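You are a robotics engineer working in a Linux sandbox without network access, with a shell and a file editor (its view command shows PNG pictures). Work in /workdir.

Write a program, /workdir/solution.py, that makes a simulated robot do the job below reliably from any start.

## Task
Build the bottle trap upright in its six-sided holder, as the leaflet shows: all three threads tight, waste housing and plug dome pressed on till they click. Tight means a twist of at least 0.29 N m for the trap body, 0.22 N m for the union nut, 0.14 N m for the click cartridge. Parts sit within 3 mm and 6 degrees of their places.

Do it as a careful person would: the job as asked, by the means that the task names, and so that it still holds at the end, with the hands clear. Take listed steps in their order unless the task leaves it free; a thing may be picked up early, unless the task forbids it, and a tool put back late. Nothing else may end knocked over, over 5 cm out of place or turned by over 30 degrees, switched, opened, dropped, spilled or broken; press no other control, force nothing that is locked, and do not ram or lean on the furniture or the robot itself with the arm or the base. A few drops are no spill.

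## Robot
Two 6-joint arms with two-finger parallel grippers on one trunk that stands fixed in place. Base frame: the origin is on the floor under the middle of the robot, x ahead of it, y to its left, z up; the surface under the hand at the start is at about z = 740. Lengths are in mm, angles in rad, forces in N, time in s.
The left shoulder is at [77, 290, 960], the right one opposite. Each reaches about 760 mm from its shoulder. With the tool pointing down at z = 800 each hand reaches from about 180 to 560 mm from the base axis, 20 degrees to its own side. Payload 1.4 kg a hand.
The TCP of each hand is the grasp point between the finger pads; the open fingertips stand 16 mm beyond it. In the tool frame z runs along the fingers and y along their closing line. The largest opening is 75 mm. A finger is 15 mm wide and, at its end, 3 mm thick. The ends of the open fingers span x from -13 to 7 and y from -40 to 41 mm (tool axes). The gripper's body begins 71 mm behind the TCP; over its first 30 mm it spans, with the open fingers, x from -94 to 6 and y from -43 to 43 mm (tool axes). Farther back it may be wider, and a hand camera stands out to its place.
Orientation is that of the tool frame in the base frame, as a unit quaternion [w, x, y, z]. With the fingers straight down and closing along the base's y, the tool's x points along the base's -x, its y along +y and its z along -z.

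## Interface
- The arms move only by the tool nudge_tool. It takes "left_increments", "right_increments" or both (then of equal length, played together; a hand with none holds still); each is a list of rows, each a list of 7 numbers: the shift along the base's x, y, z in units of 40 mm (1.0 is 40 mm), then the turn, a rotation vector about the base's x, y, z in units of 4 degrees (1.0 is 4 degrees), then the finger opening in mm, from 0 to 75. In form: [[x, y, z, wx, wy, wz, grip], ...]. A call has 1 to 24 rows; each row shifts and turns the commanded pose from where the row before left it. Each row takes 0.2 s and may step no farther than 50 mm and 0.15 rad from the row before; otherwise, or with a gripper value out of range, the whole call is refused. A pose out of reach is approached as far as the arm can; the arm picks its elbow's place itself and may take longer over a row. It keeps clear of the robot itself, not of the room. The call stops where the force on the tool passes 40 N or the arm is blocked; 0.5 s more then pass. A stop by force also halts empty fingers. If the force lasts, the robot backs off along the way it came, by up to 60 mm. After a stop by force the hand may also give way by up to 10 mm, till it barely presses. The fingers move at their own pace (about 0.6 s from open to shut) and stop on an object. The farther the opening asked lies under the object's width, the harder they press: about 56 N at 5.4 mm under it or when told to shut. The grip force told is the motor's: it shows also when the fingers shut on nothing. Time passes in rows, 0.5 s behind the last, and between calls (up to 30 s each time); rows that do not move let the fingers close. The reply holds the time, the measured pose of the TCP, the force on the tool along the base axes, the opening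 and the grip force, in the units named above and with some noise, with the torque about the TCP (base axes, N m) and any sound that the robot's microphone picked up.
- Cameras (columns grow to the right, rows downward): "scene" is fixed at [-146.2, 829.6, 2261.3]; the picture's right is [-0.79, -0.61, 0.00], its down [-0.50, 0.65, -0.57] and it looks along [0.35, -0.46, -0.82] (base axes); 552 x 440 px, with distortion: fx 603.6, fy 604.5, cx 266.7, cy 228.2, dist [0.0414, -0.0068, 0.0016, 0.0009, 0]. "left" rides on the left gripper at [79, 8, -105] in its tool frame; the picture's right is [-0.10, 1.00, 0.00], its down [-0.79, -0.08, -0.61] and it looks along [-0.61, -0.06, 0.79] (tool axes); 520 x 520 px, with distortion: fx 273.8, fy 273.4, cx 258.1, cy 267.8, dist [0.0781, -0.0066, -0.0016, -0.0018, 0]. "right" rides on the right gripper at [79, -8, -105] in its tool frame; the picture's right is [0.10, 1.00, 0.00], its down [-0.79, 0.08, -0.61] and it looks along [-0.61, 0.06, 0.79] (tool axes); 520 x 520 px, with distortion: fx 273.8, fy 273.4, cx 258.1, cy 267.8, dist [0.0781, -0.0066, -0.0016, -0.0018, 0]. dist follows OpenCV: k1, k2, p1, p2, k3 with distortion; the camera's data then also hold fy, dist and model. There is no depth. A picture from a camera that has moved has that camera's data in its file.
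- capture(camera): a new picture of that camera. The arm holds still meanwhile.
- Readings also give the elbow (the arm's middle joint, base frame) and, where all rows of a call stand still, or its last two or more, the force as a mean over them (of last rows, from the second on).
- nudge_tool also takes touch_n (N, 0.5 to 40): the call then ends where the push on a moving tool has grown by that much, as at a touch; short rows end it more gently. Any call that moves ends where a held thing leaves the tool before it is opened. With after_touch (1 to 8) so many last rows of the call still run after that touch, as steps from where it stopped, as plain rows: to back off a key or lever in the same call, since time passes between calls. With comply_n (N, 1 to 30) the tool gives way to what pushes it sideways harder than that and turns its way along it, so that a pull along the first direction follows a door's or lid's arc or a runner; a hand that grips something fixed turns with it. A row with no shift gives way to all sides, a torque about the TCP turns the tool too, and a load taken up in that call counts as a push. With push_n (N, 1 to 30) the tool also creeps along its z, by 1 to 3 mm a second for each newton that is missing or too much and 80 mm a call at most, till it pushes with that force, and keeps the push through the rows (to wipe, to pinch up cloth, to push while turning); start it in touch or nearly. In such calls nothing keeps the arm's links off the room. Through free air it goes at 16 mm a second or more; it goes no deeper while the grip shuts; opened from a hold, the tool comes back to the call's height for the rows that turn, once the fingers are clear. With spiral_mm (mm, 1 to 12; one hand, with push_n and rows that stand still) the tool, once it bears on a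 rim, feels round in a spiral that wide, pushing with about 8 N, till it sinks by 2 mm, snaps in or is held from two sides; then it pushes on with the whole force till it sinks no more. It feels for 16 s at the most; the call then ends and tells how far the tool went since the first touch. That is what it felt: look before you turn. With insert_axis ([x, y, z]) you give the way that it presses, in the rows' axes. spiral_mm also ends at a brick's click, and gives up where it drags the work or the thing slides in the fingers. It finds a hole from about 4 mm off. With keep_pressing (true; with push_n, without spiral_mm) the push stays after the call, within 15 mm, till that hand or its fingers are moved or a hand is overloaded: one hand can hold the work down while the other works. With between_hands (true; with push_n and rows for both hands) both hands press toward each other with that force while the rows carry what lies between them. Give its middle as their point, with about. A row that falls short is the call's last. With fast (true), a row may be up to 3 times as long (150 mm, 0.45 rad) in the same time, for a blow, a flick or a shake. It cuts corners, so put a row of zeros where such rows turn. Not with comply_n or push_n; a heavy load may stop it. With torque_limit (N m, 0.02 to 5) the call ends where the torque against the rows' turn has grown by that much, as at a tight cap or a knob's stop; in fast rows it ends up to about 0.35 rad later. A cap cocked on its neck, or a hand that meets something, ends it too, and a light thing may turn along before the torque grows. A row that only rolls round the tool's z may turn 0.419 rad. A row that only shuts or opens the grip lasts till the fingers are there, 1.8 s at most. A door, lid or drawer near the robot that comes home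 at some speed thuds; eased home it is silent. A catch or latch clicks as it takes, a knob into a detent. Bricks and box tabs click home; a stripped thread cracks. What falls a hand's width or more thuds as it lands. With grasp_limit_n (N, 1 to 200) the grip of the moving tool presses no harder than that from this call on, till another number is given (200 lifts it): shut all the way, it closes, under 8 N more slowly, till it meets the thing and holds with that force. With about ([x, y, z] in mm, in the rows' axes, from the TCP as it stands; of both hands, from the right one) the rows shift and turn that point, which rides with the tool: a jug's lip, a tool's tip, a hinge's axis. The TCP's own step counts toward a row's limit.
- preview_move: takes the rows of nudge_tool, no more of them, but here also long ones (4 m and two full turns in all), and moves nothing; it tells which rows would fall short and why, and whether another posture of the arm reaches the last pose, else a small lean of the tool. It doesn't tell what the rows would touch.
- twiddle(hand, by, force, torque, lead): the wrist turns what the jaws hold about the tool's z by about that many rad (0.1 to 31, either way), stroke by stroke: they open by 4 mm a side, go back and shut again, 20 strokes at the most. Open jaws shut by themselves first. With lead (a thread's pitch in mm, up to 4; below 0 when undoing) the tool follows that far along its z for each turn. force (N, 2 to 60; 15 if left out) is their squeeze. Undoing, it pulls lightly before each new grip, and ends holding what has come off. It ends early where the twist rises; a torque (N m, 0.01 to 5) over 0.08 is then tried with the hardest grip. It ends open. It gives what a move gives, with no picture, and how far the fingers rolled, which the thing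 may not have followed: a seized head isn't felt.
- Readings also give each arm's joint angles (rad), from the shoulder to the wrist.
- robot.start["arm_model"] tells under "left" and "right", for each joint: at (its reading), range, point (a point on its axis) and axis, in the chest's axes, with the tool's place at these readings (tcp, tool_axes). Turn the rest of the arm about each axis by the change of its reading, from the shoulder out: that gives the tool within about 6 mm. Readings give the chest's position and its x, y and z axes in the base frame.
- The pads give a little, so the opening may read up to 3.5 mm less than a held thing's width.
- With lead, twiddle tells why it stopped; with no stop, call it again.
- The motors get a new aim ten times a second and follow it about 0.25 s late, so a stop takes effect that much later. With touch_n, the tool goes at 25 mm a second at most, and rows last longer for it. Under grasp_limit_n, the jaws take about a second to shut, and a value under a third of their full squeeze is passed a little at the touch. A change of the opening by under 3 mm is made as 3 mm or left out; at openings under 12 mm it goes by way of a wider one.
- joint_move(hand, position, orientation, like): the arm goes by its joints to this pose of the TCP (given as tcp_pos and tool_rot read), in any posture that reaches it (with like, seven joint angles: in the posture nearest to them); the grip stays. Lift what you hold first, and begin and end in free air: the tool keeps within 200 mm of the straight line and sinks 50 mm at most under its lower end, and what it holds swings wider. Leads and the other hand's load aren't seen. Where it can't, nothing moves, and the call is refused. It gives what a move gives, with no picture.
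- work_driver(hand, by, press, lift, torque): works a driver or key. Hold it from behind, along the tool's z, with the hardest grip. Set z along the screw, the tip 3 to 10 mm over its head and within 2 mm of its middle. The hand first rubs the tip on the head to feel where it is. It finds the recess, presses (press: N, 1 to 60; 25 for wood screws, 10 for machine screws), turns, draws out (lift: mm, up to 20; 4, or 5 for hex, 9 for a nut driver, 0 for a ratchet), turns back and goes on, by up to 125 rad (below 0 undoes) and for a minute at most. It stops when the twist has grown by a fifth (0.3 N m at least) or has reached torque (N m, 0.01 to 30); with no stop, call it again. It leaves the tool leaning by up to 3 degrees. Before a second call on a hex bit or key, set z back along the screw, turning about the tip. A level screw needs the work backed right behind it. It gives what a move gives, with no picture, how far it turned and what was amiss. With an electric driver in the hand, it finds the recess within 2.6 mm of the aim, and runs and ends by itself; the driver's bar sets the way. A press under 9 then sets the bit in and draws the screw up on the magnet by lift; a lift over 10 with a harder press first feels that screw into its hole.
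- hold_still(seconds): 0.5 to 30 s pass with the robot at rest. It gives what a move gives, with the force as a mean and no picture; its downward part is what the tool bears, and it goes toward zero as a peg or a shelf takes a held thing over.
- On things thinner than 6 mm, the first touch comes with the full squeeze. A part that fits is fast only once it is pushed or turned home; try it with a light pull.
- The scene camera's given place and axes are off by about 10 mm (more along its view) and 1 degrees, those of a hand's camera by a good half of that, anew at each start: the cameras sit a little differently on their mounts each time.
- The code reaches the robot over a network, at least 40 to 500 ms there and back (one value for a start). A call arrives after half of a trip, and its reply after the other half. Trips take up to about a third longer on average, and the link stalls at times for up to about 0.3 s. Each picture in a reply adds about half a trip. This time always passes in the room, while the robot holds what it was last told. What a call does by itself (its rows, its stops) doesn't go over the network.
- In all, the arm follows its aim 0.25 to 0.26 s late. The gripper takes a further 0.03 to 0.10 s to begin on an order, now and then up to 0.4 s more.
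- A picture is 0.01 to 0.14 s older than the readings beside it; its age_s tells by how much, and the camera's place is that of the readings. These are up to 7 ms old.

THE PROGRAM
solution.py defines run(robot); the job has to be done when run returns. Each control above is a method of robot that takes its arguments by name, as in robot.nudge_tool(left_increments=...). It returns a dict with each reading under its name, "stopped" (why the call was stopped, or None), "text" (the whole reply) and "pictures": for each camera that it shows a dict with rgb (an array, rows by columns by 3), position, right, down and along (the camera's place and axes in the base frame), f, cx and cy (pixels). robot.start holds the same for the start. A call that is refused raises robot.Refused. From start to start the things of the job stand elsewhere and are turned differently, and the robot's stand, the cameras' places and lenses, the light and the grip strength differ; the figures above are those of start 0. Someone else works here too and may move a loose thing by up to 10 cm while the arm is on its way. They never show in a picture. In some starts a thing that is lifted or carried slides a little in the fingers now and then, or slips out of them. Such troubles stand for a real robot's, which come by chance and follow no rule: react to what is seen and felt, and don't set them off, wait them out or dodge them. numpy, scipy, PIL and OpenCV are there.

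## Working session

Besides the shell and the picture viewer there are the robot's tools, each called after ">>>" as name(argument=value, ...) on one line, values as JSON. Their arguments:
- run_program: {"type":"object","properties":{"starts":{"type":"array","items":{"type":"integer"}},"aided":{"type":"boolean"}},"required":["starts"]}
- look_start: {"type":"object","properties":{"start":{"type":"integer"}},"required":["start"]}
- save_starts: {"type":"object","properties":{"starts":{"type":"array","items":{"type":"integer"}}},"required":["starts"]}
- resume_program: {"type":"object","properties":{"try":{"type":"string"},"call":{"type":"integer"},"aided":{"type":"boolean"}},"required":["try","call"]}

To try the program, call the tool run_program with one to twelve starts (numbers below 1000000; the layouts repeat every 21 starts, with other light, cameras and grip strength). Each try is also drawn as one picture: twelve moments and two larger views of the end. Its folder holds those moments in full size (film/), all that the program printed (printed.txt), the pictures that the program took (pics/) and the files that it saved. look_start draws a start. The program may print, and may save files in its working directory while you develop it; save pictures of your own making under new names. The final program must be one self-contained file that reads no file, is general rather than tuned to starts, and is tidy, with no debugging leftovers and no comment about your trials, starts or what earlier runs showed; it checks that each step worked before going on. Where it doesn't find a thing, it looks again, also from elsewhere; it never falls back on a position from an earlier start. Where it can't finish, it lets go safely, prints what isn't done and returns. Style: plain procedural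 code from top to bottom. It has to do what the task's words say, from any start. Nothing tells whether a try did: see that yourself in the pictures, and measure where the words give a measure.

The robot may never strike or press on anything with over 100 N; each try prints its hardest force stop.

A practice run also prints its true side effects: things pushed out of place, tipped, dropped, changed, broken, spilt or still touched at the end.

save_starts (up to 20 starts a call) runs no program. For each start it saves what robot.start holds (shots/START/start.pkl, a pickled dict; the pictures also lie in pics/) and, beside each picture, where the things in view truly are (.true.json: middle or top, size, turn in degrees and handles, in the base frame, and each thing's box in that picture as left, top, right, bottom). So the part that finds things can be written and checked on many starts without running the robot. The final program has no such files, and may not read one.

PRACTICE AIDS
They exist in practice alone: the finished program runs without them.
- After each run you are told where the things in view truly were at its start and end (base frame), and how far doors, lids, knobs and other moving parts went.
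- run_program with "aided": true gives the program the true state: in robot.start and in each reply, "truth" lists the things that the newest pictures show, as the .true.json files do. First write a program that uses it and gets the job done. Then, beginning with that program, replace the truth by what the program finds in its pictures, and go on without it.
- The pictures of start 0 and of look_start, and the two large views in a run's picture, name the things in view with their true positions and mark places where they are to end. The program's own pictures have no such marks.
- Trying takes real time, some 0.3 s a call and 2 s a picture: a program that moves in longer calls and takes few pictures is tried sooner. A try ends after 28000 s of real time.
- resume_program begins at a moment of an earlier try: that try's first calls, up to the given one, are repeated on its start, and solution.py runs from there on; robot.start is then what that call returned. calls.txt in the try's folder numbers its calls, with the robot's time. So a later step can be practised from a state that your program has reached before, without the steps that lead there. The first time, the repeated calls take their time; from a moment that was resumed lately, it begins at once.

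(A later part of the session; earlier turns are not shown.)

View /workdir/dev/a.png

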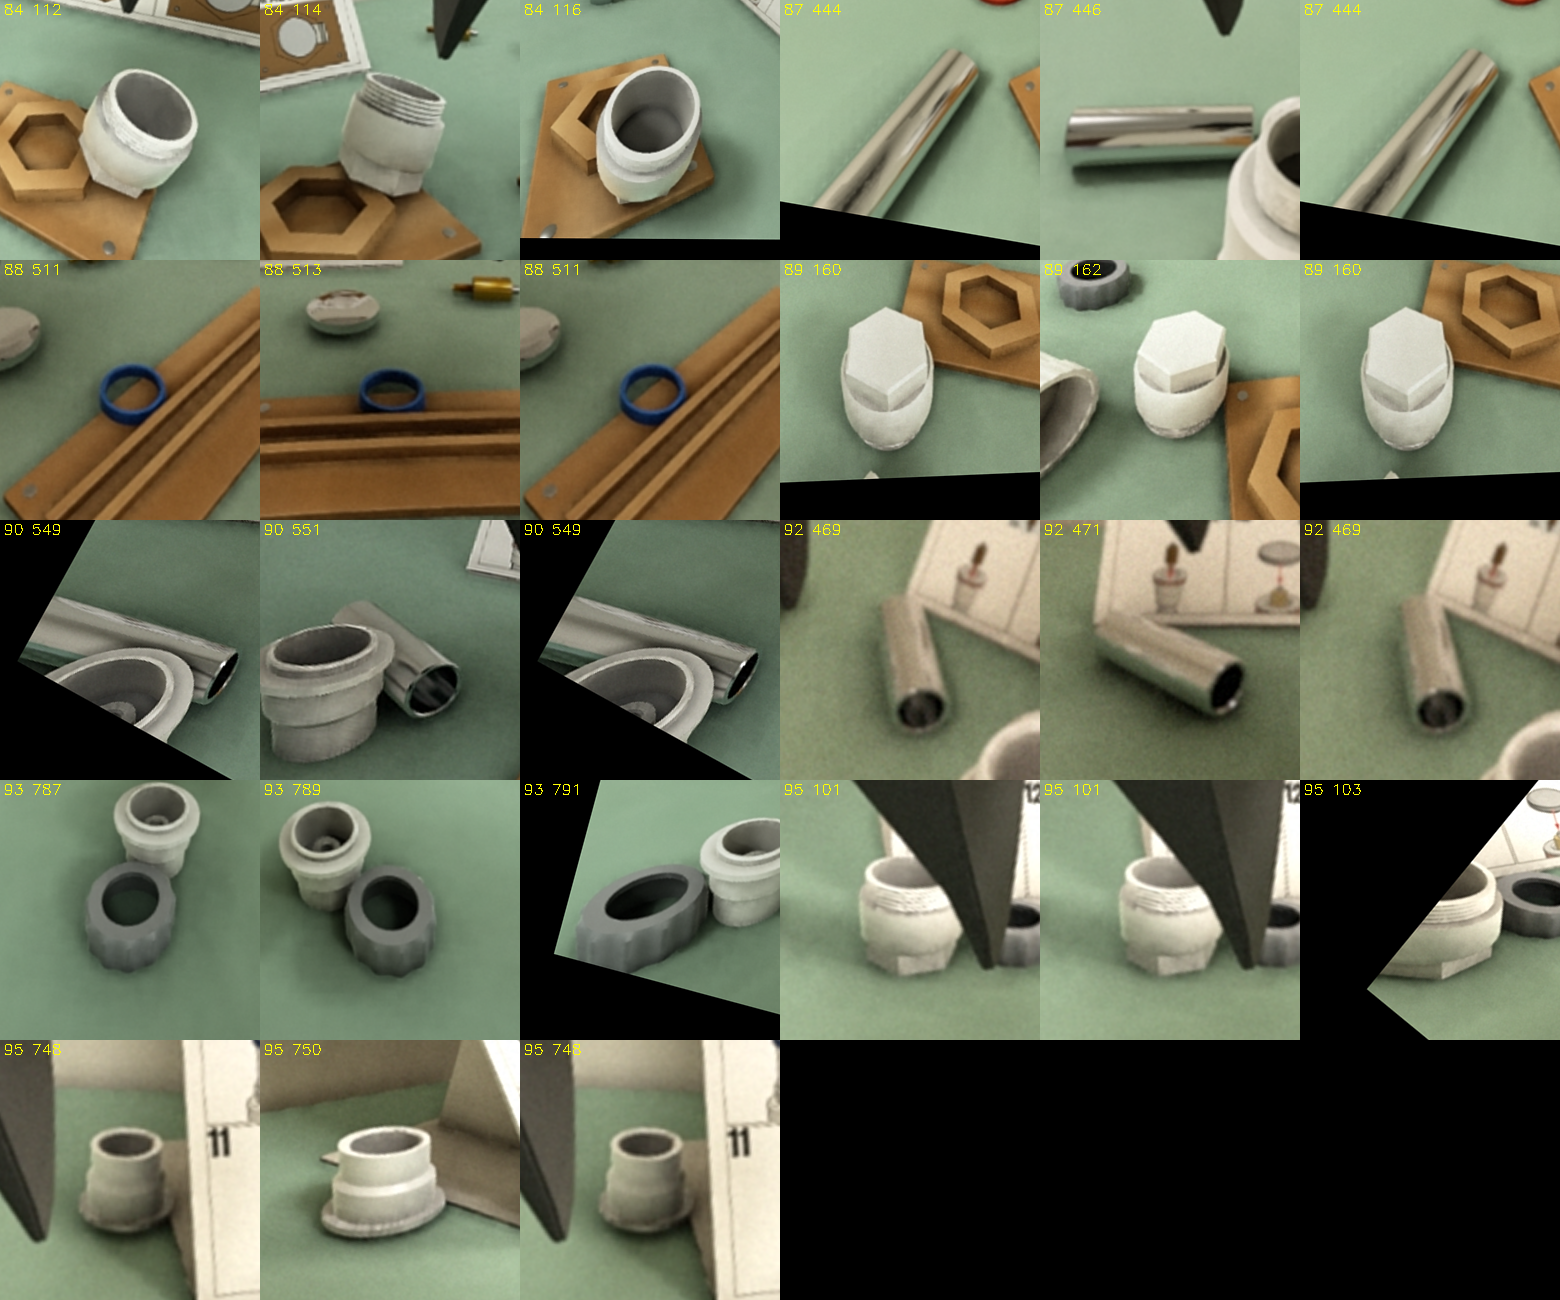

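```bash
cd /workdir/dev; ls; wc -l src/*.py
```

```text
a.png
a1.png
a3.png
a4.png
a8.png
b.png
ba1.pkl
ba1.py
build.sh
c1.pkl
c1.py
c2.py
c3.py
c3_1.pkl
c3_3.pkl
c3_4.pkl
c3_8.pkl
c4.py
cam.py
core.py
dbg.py
dimba.py
dv.py
e1.py
e2.py
e20.py
e3.py
e4.py
e5.py
e6.py
e7.py
edge.py
em1.py
f1.py
f2.py
f3.pkl
f3.py
f4.pkl
f4.py
g1.py
kin.py
lay0.pkl
lay1.pkl
lay10.pkl
lay11.pkl
lay12.pkl
lay13.pkl
lay14.pkl
lay15.pkl
lay16.pkl
lay17.pkl
lay18.pkl
lay19.pkl
lay2.pkl
lay20.pkl
lay3.pkl
lay4.pkl
lay5.pkl
lay6.pkl
lay7.pkl
lay8.pkl
lay9.pkl
leaf.py
lg.sh
lib.py
lr.py
m0.png
m12.png
m18.png
m6.png
mk.py
mk1.txt
mk2.txt
ms.py
o1.txt
o2.txt
p.out
p1.py
p1.txt
p2.py
p2.txt
p3.py
prevX.pkl
r1.py
s37.pkl
sm.sh
src
st_0.pkl
st_15.pkl
sub.py
sv.py
t1.py
t10.py
t11.py
t12.py
t13.py
t14.py
t15.py
t16.py
t17.py
t18.py
t19.py
t2.py
t20.py
t21.py
t22.py
t23.py
t24.py
t25.py
t3.py
t30.py
t31.py
t32.py
t33.py
t34.py
t35.py
t36.py
t4.py
t5.py
t6.py
t7.py
t8.py
t9.py
truth.txt
undef.py
w1.py
xcommon.py
xdrop.py
xlog.py
    91 src/10_math.py
   117 src/20_arm.py
   214 src/30_move.py
   234 src/40_see.py
    49 src/45_shapes.py
    74 src/46_parts.py
   131 src/50_fixed.py
    56 src/55_world.py
   137 src/60_cal.py
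    34 src/65_survey.py
   148 src/66_find.py
   168 src/70_grasp.py
   177 src/75_handle.py
    41 src/80_press.py
   120 src/85_screw.py
   323 src/90_steps.py
  2114 total
```

```bash
cd /workdir/dev; cat src/00* src/10_math.py src/20_arm.py src/30_move.py 2>/dev/null
```

```text
"""Builds the bottle trap in its holder, step by step as the leaflet shows.

Lengths are in mm, angles in rad. A pose is a pair (place, rotation matrix) in the base frame.
"""
from types import SimpleNamespace

import cv2
import numpy as np
from scipy.spatial.distance import cdist
from scipy.spatial.transform import Rotation

TABLE = 740.0
SIDE = {"left": 1.0, "right": -1.0}
OTHER = {"left": "right", "right": "left"}
UP = np.array([0.0, 0.0, 1.0])
DOWN = np.diag([-1.0, 1.0, -1.0])
DEG = np.pi / 180

S = SimpleNamespace()  # what the program knows about the robot and the table


class Trouble(Exception):
    """A step did not work out."""


# ---------------------------------------------------------------- geometry

def rx(a):
    c, s = np.cos(a), np.sin(a)
    return np.array([[1, 0, 0], [0, c, -s], [0, s, c]])


def ry(a):
    c, s = np.cos(a), np.sin(a)
    return np.array([[c, 0, s], [0, 1, 0], [-s, 0, c]])


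def rz(a):
    c, s = np.cos(a), np.sin(a)
    return np.array([[c, -s, 0], [s, c, 0], [0, 0, 1]])


def turn(vector):
    return cv2.Rodrigues(np.asarray(vector, float))[0]


def turn_vector(R):
    return Rotation.from_matrix(R).as_rotvec()


def norm(v):
    return np.linalg.norm(v, axis=-1)


def unit(v):
    return v / np.maximum(norm(v), 1e-9)[..., None]


def wrap(a, period=2 * np.pi):
    return (a + period / 2) % period - period / 2


def bearing(v):
    return np.arctan2(v[1], v[0])


def level(a):
    return np.array([np.cos(a), np.sin(a), 0.0])


def swing(a, b):
    """The shortest turn that takes direction a to direction b."""
    axis = np.cross(a, b)
    return turn(unit(axis) * np.arctan2(norm(axis), a @ b))


def compose(a, b):
    return a[0] + a[1] @ b[0], a[1] @ b[1]


def invert(a):
    return -a[1].T @ a[0], a[1].T


def place(pose, points):
    return np.asarray(points, float) @ pose[1].T + pose[0]


def tool(heading, tilt):
    """Fingers closing level, leaning from straight down toward the heading."""
    return rz(heading) @ ry(-tilt) @ DOWN
# ---------------------------------------------------------------- the arms

JOINT_LOW = np.array([-2.58, -1.53, 0.36, -1.535, 0.035, -2.059])
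JOINT_HIGH = np.array([2.58, 2.05, 3.05, 1.535, 3.106, 2.059])
BACKLASH = 0.085 * DEG  # to either side, in the first joint
BENT_ELBOW = 0.75  # with a straighter elbow the readings can't be trusted
UPPER_ARM, FOREARM, FOREARM_BEND = 264.0, 252.24, 0.2402
WRIST_TO_TCP = np.array([44.0, 0.0, 166.3])
# An arm's errors: joint offsets, give under weight, play of the wrist joints, the camera's mount, the arm's foot.
OFFSETS, GIVE, PLAY, MOUNT, FOOT = slice(0, 6), slice(6, 11), slice(11, 14), slice(14, 20), slice(20, 25)
ERROR_USUAL = np.r_[[0] * 6, 0.04, 0.05, 0.3, 0.5, 0.27, 0.1, 0.1, 0.25, [0] * 11] * DEG
ERROR_SPREAD = np.r_[np.array([0.6, 0.6, 0.6, 3, 3, 3, 0.06, 0.1, 0.25, 0.5, 0.3, 0.07, 0.07, 0.15]) * DEG,
                     5.5, 3.5, 5.5, [0.35 * DEG] * 3, 20, 10, 10, 0.3 * DEG, 0.3 * DEG]


def shoulder(hand):
    return np.array([60.0, 300.0 * SIDE[hand], 960.0])


def links(hand, q):
    """The places of shoulder, elbow, forearm's end and wrist, and the tool's pose."""
    s = SIDE[hand]
    column = rz(-s * q[0])
    upper = column @ ry(q[1])
    fore = upper @ ry(q[2] - np.pi / 2)
    wrist = fore @ ry(q[3] - np.pi / 2)
    R = wrist @ rx(s * (q[4] - np.pi / 2)) @ rz(s * q[5]) @ DOWN
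    steps = [shoulder(hand) + 20 * column[:, 0], UPPER_ARM * upper[:, 2], fore @ [245, 0, 60], -74 * wrist[:, 2]]
    points = np.cumsum(steps, 0)
    return points, (points[3] + R @ WRIST_TO_TCP, R)


def forward(hand, q):
    return links(hand, q)[1]


def inverse(hand, pose, loose=False):
    """The joint angles for a tool pose; None beyond the arm's length, unless loose."""
    s = SIDE[hand]
    wrist = pose[0] - pose[1] @ WRIST_TO_TCP - shoulder(hand)
    column = bearing(wrist)
    M = rz(-column) @ pose[1] @ DOWN
    pitch = np.arctan2(M[0, 2], M[2, 2])
    x = np.hypot(wrist[0], wrist[1]) - 20 + 74 * np.sin(pitch)
    z = wrist[2] + 74 * np.cos(pitch)
    c = (x * x + z * z - UPPER_ARM ** 2 - FOREARM ** 2) / (2 * UPPER_ARM * FOREARM)
    if abs(c) > 1 and not loose:
        return None
    bend = np.arccos(np.clip(c, -1, 1))
    q1 = np.arctan2(x, z) - np.arctan2(FOREARM * np.sin(bend), UPPER_ARM + FOREARM * np.cos(bend))
    q2 = bend + FOREARM_BEND
    return np.array([-s * column, q1, q2, pitch - q1 - q2 + np.pi,
                     np.pi / 2 - s * np.arcsin(np.clip(M[1, 2], -1, 1)), s * np.arctan2(M[1, 0], M[1, 1])])


def weight_torques(hand, q):
    """Roughly what the arm's own weight puts on its joints, in N m."""
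    s = SIDE[hand]
    points, pose = links(hand, q)
    across = rz(-s * q[0])[:, 1]
    masses = [(1.47, (points[0] + points[1]) / 2), (0.98, (points[1] + points[2]) / 2),
              (0.47, (points[2] + points[3]) / 2), (0.40, points[3]), (0.75, place(pose, [-36, 0, -100]))]
    axes = [across, across, across, s * unit(np.cross(across, -pose[1][:, 2])), -s * pose[1][:, 2]]
    pivots = [points[0], points[1], points[2], points[3], points[3]]
    torques = [0.0]
    for k, (axis, pivot) in enumerate(zip(axes, pivots)):
        lever = sum(m * (at - pivot) for m, at in masses[k:])
        torques.append(0.00981 * (lever[0] * axis[1] - lever[1] * axis[0]))
    return np.array(torques)


def joint_errors(torques, errors):
    play = np.r_[0, 0, 0, errors[PLAY]] * np.tanh(torques / 0.05)
    return errors[OFFSETS] + np.r_[0, errors[GIVE]] * torques + play


def foot_error(hand, errors):
    R = turn([*errors[FOOT][3:], 0])
    return errors[FOOT][:3] + shoulder(hand) - R @ shoulder(hand), R


def real_pose(hand, q, errors, torques=None):
    """Where the tool really is when the motors read these angles."""
    torques = weight_torques(hand, q) if torques is None else torques
    return compose(foot_error(hand, errors), forward(hand, q + joint_errors(torques, errors)))


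def true_pose(hand, read):
    return real_pose(hand, inverse(hand, read, loose=True), S.errors[hand])


def motor_joints(hand, pose):
    """The motor angles that really put the tool at this pose."""
    errors = S.errors[hand]
    real = inverse(hand, compose(invert(foot_error(hand, errors)), pose), loose=True)
    q = real - errors[OFFSETS]
    for _ in range(2):
        q = real - joint_errors(weight_torques(hand, q), errors)
    return q


def slack(hand, pose, elbow=BENT_ELBOW):
    """How far the nearest joint is from its limit at this pose; negative out of reach."""
    real = inverse(hand, pose)
    q = None if real is None else inverse(hand, (pose[0] - S.errors[hand][FOOT][:3], pose[1]))
    if q is None:
        return -1.0
    q = q - S.errors[hand][OFFSETS]
    return min((q - JOINT_LOW).min(), (JOINT_HIGH - q).min(), real[2] - elbow)


def mount(hand, errors=None):
    """The hand camera's pose in the tool frame, as built or with an arm's errors."""
    s = SIDE[hand]
    at = np.array([79.2, 7.75 * s, -104.8])
    R = turn([-0.4966, -0.5473, 1.6019] if s > 0 else [-0.5334, -0.4838, 1.4153])
    return (at, R) if errors is None else (at + errors[MOUNT][:3], turn(errors[MOUNT][3:]) @ R)
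# ---------------------------------------------------------------- keeping clear of things

# Balls (x, y, z, radius) that cover a shut finger and the rest of the hand, in the tool frame.
FINGER_BALLS = np.array([[4.5, 1.5, 13.5, 2], [-3, 1.5, 13.5, 2], [4, 2.3, 6, 2.6], [-10, 2, 6, 2.4], [4, 2.8, -3, 3], [-18, 2.8, -3, 3],
                         [3, 4, -12, 4], [-11, 4, -12, 4], [-25, 4, -12, 4], [1, 7, -26, 7], [-17, 7, -26, 7], [-36, 7, -26, 7],
                         [-2, 11, -42, 10], [-26, 11, -42, 10], [-46, 10, -30, 10], [-60, 13, -40, 15],
                         [-5, 13, -60, 13], [-36, 13, -60, 13], [-62, 13, -60, 13], [-82, 13, -66, 16]])
HAND_BALLS = np.array([[x, y, -82, 16] for x in (-9, -44, -80) for y in (-30, 0, 30)]
                      + [[-44, 0, -115, 36], [-44, 0, -160, 38], [-44, 0, -200, 40], [-80, 0, -102, 15]]
                      + [[10, 0, -124, 10], [35, 0, -122, 10], [60, 0, -120, 10]])


def hand_balls(hand, gap, spare=0.0):
    """Balls that cover a hand, with some room to spare round all but the fingers."""
    cameras = [[*(lens - 14 * axes[:, 2]), 17] for lens, axes in (mount(hand), mount(hand, S.errors[hand]))]
    fingers = [(FINGER_BALLS + [0, gap / 2, 0, 0]) * [1, side, 1, 1] for side in (1, -1)]
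    return np.vstack(fingers + [np.vstack([HAND_BALLS, cameras]) + [0, 0, 0, spare]])


def arm_balls(hand, pose, balls):
    """Balls that ride with the tool, put into the base frame, and those of the forearm and of the motor that stands out from the wrist."""
    _, elbow, forearm, wrist = links(hand, inverse(hand, pose, loose=True))[0]
    outward = unit(np.cross(np.cross(UP, wrist - shoulder(hand)), forearm - wrist))
    own = [[*at, 40] for at in np.linspace(elbow, forearm, 5)] + [[*(wrist + 63 * outward), 44]]
    return np.vstack([np.c_[place(pose, balls[:, :3]), balls[:, 3]], own])


def surroundings(blocks, table=True):
    """A function that tells how near some balls come to the table or to blocks (pose, half size, rounded or not)."""
    middles, axes = np.array([b[0][0] for b in blocks], float), np.array([b[0][1] for b in blocks])
    halves, rounded = np.array([b[1] for b in blocks], float), np.array([b[2] for b in blocks])

    def nearest(balls):
        out = np.abs((balls[:, :3] - middles[:, None]) @ axes)
        out[rounded, :, 0], out[rounded, :, 1] = norm(out[rounded, :, :2]), 0
        out -= halves[:, None]
        distance = (norm(np.maximum(out, 0)) + np.minimum(out.max(-1), 0)).min(0)
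        return ((np.minimum(distance, balls[:, 2] - TABLE) if table else distance) - balls[:, 3]).min()
    return nearest


def apart(balls, others):
    return (cdist(balls[:, :3], others[:, :3]) - others[:, 3] - balls[:, 3:]).min()


def room_for(hand):
    """A function that tells how near the arm, with what it holds, comes to anything at a pose of its tool."""
    other = OTHER[hand]
    its_balls = arm_balls(other, aim(other), hand_balls(other, S.grip[other]))
    own = hand_balls(hand, S.gap[hand])
    if hand in S.hold:
        own = np.vstack([own, part_balls(S.hold[hand].name, S.hold[hand].pose)])
    nearest = surroundings(obstacles())

    def room(pose):
        balls = arm_balls(hand, pose, own)
        return min(nearest(balls), apart(balls, its_balls) - 15)
    return room


# ---------------------------------------------------------------- moving

def read_pose(reply, hand):
    w, x, y, z = reply[hand + "_tool_rot"]
    return np.array(reply[hand + "_tcp_pos"], float), Rotation.from_quat([x, y, z, w]).as_matrix()


def with_backlash(hand, read):
    """A read pose, turned by what the first joint's link trails its motor."""
    R = rz(S.trail[hand])
    return shoulder(hand) + R @ (read[0] - shoulder(hand)), R @ read[1]


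def note(reply):
    S.reply = reply
    for hand in SIDE:
        read = read_pose(reply, hand)
        motor = bearing(place(read, -WRIST_TO_TCP) - shoulder(hand))
        S.trail[hand] = np.clip(S.trail[hand] + S.motor.get(hand, motor) - motor, -BACKLASH, BACKLASH)
        S.motor[hand], S.read[hand], S.gap[hand] = motor, with_backlash(hand, read), reply[hand + "_finger_gap"]
    return reply


def here(hand):
    return true_pose(hand, S.read[hand])


def aim(hand):
    return true_pose(hand, S.command[hand])


def send(hand, path, make_room=True, **options):
    """Plays a path of motor poses with the grip that is set; gives the last reply. An idle hand that bars the way is parked."""
    for first in range(0, len(path), 24):
        rows = []
        for pose in path[first:first + 24]:
            before = S.command[hand]
            rows.append([*((pose[0] - before[0]) / 40), *(turn_vector(pose[1] @ before[1].T) / (4 * DEG)), S.grip[hand]])
            S.command[hand] = pose
        reply = note(S.robot.nudge_tool(**{hand + "_increments": np.array(rows).tolist()}, **options))
        ended = reply["stopped"] or "out of reach" in reply["text"]
        if ended:
            S.command[hand] = S.read[hand]
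        if hand in S.hold and (S.gap[hand] < 0.3 * S.hold[hand].width or "left the tool" in reply["text"]):
            S.lost_at, S.grip[hand] = here(hand)[0], 75.0
            raise Trouble(f"the {S.hold.pop(hand).name} slipped out of the fingers")
        if "other arm" in reply["text"] and make_room and S.grip[OTHER[hand]]:
            park(OTHER[hand], False)
            rest = path[np.argmin([norm(pose[0] - S.read[hand][0]) + 100 * norm(turn_vector(pose[1] @ S.read[hand][1].T)) for pose in path]):]
            return send(hand, line_steps(S.command[hand], rest[0], 5) + rest[1:], False, **options)
        if ended:
            break
    return reply


def joint_steps(hand, start, goal, step=35.0):
    """Motor angles along the way from one posture to another, a row apart."""
    probe = [forward(hand, start + (goal - start) * u) for u in np.linspace(0, 1, 7)]
    length = 6 * max(max(norm(b[0] - a[0]) / step, norm(turn_vector(b[1] @ a[1].T)) / 0.125)
                     for a, b in zip(probe, probe[1:]))
    return np.linspace(start, goal, int(length) + 2)[1:]


def line_steps(start, goal, step):
    """Poses along the straight way from one pose to another."""
    shift, turning = goal[0] - start[0], turn_vector(goal[1] @ start[1].T)
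    rows = int(max(norm(shift) / step, norm(turning) / 0.1)) + 1
    return [(start[0] + shift * k / rows, turn(turning * k / rows) @ start[1]) for k in range(1, rows + 1)]


def follow(hand, poses, **options):
    return send(hand, [forward(hand, motor_joints(hand, pose)) for pose in poses], **options)


def go_straight(hand, pose, step=15.0, **options):
    return follow(hand, line_steps(aim(hand), pose, step), **options)


def shift_by(hand, shift, step=15.0, **options):
    at, R = aim(hand)
    return go_straight(hand, (at + shift, R), step, **options)


def set_grip(hand, opening, **options):
    S.grip[hand] = float(np.clip(opening, 0, 75))
    return send(hand, [S.command[hand]], **options)


def find_way(hand, start, goal):
    """Postures that lead from one to another clear of everything, or None. Trees of ways grow from both ends till they meet."""
    room_at = room_for(hand)

    def room(q):
        return room_at(real_pose(hand, q, S.errors[hand]))

    def free(a, b):
        return all(room(q) + 2 > min(25, *(there + 0.3 * norm(forward(hand, q)[0] - at) for there, at in ends))
                   for q in joint_steps(hand, a, b, 20)[::-1])

    def nearest(ways, q):
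        return min(ways, key=lambda way: norm((way[-1] - q) * [2, 2, 1.5, 1, 1, 0.7]))

    def cut_short(way):
        ahead = next(k for k in range(len(way) - 1, 0, -1) if k == 1 or free(way[0], way[k]))
        return [way[ahead]] + (cut_short(way[ahead:]) if ahead < len(way) - 1 else [])

    ends = [(room(q), forward(hand, q)[0]) for q in (start, goal)]
    if ends[1][0] < 0:
        return None
    if free(start, goal):
        return [goal]
    random, trees = np.random.default_rng(len(S.tried)), ([[start]], [[goal]])
    for k in range(900):
        spread = random.uniform(0.1, 0.4 + k / 400)
        toward = start + random.random() * (goal - start) + spread * (0.6 * random.normal(size=6) + [0, -0.8, 0, 0, 0, 0])
        way = nearest(trees[k % 2], toward)
        stop = np.clip(way[-1] + (toward - way[-1]) * random.uniform(0.2, 1), JOINT_LOW + 0.1, JOINT_HIGH - 0.1)
        if free(way[-1], stop):
            trees[k % 2].append(way + [stop])
            first, last = nearest(trees[0], stop), nearest(trees[1], stop)
            if free(first[-1], last[-1]):
                return cut_short(first + last[::-1])
    return None


def travel(hand, pose, make_room=True):
    """Takes the hand to a pose by a way that is clear; the other hand makes room if it has to."""
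    if S.grip[hand] and abs(S.grip[hand] - S.gap[hand]) > 5:
        set_grip(hand, S.grip[hand])
    for _ in range(3):
        q = inverse(hand, S.command[hand], loose=True)
        way = find_way(hand, q, motor_joints(hand, pose))
        if way is None and make_room:
            park(OTHER[hand], False)
            way = find_way(hand, q, motor_joints(hand, pose))
        if way is None:
            raise Trouble(f"no clear way for the {hand} hand")
        path = [forward(hand, step) for a, b in zip([q, *way], way) for step in joint_steps(hand, a, b)]
        if send(hand, path, make_room)["stopped"]:
            break
        miss = norm(here(hand)[0] - pose[0])
        if miss > 4.5:
            S.command[hand] = S.read[hand]
        if miss < 30:
            return go_straight(hand, pose) if miss > 4.5 else S.reply
    raise Trouble(f"the {hand} hand was stopped on its way")


def park(hand, make_room=True):
    pose = np.array([215, 470 * SIDE[hand], 1010.0]), tool(0.8 * SIDE[hand], 0.3)
    if S.watcher == hand:
        S.watcher = None
    if norm(aim(hand)[0] - pose[0]) > 25:
        travel(hand, pose, make_room)
```

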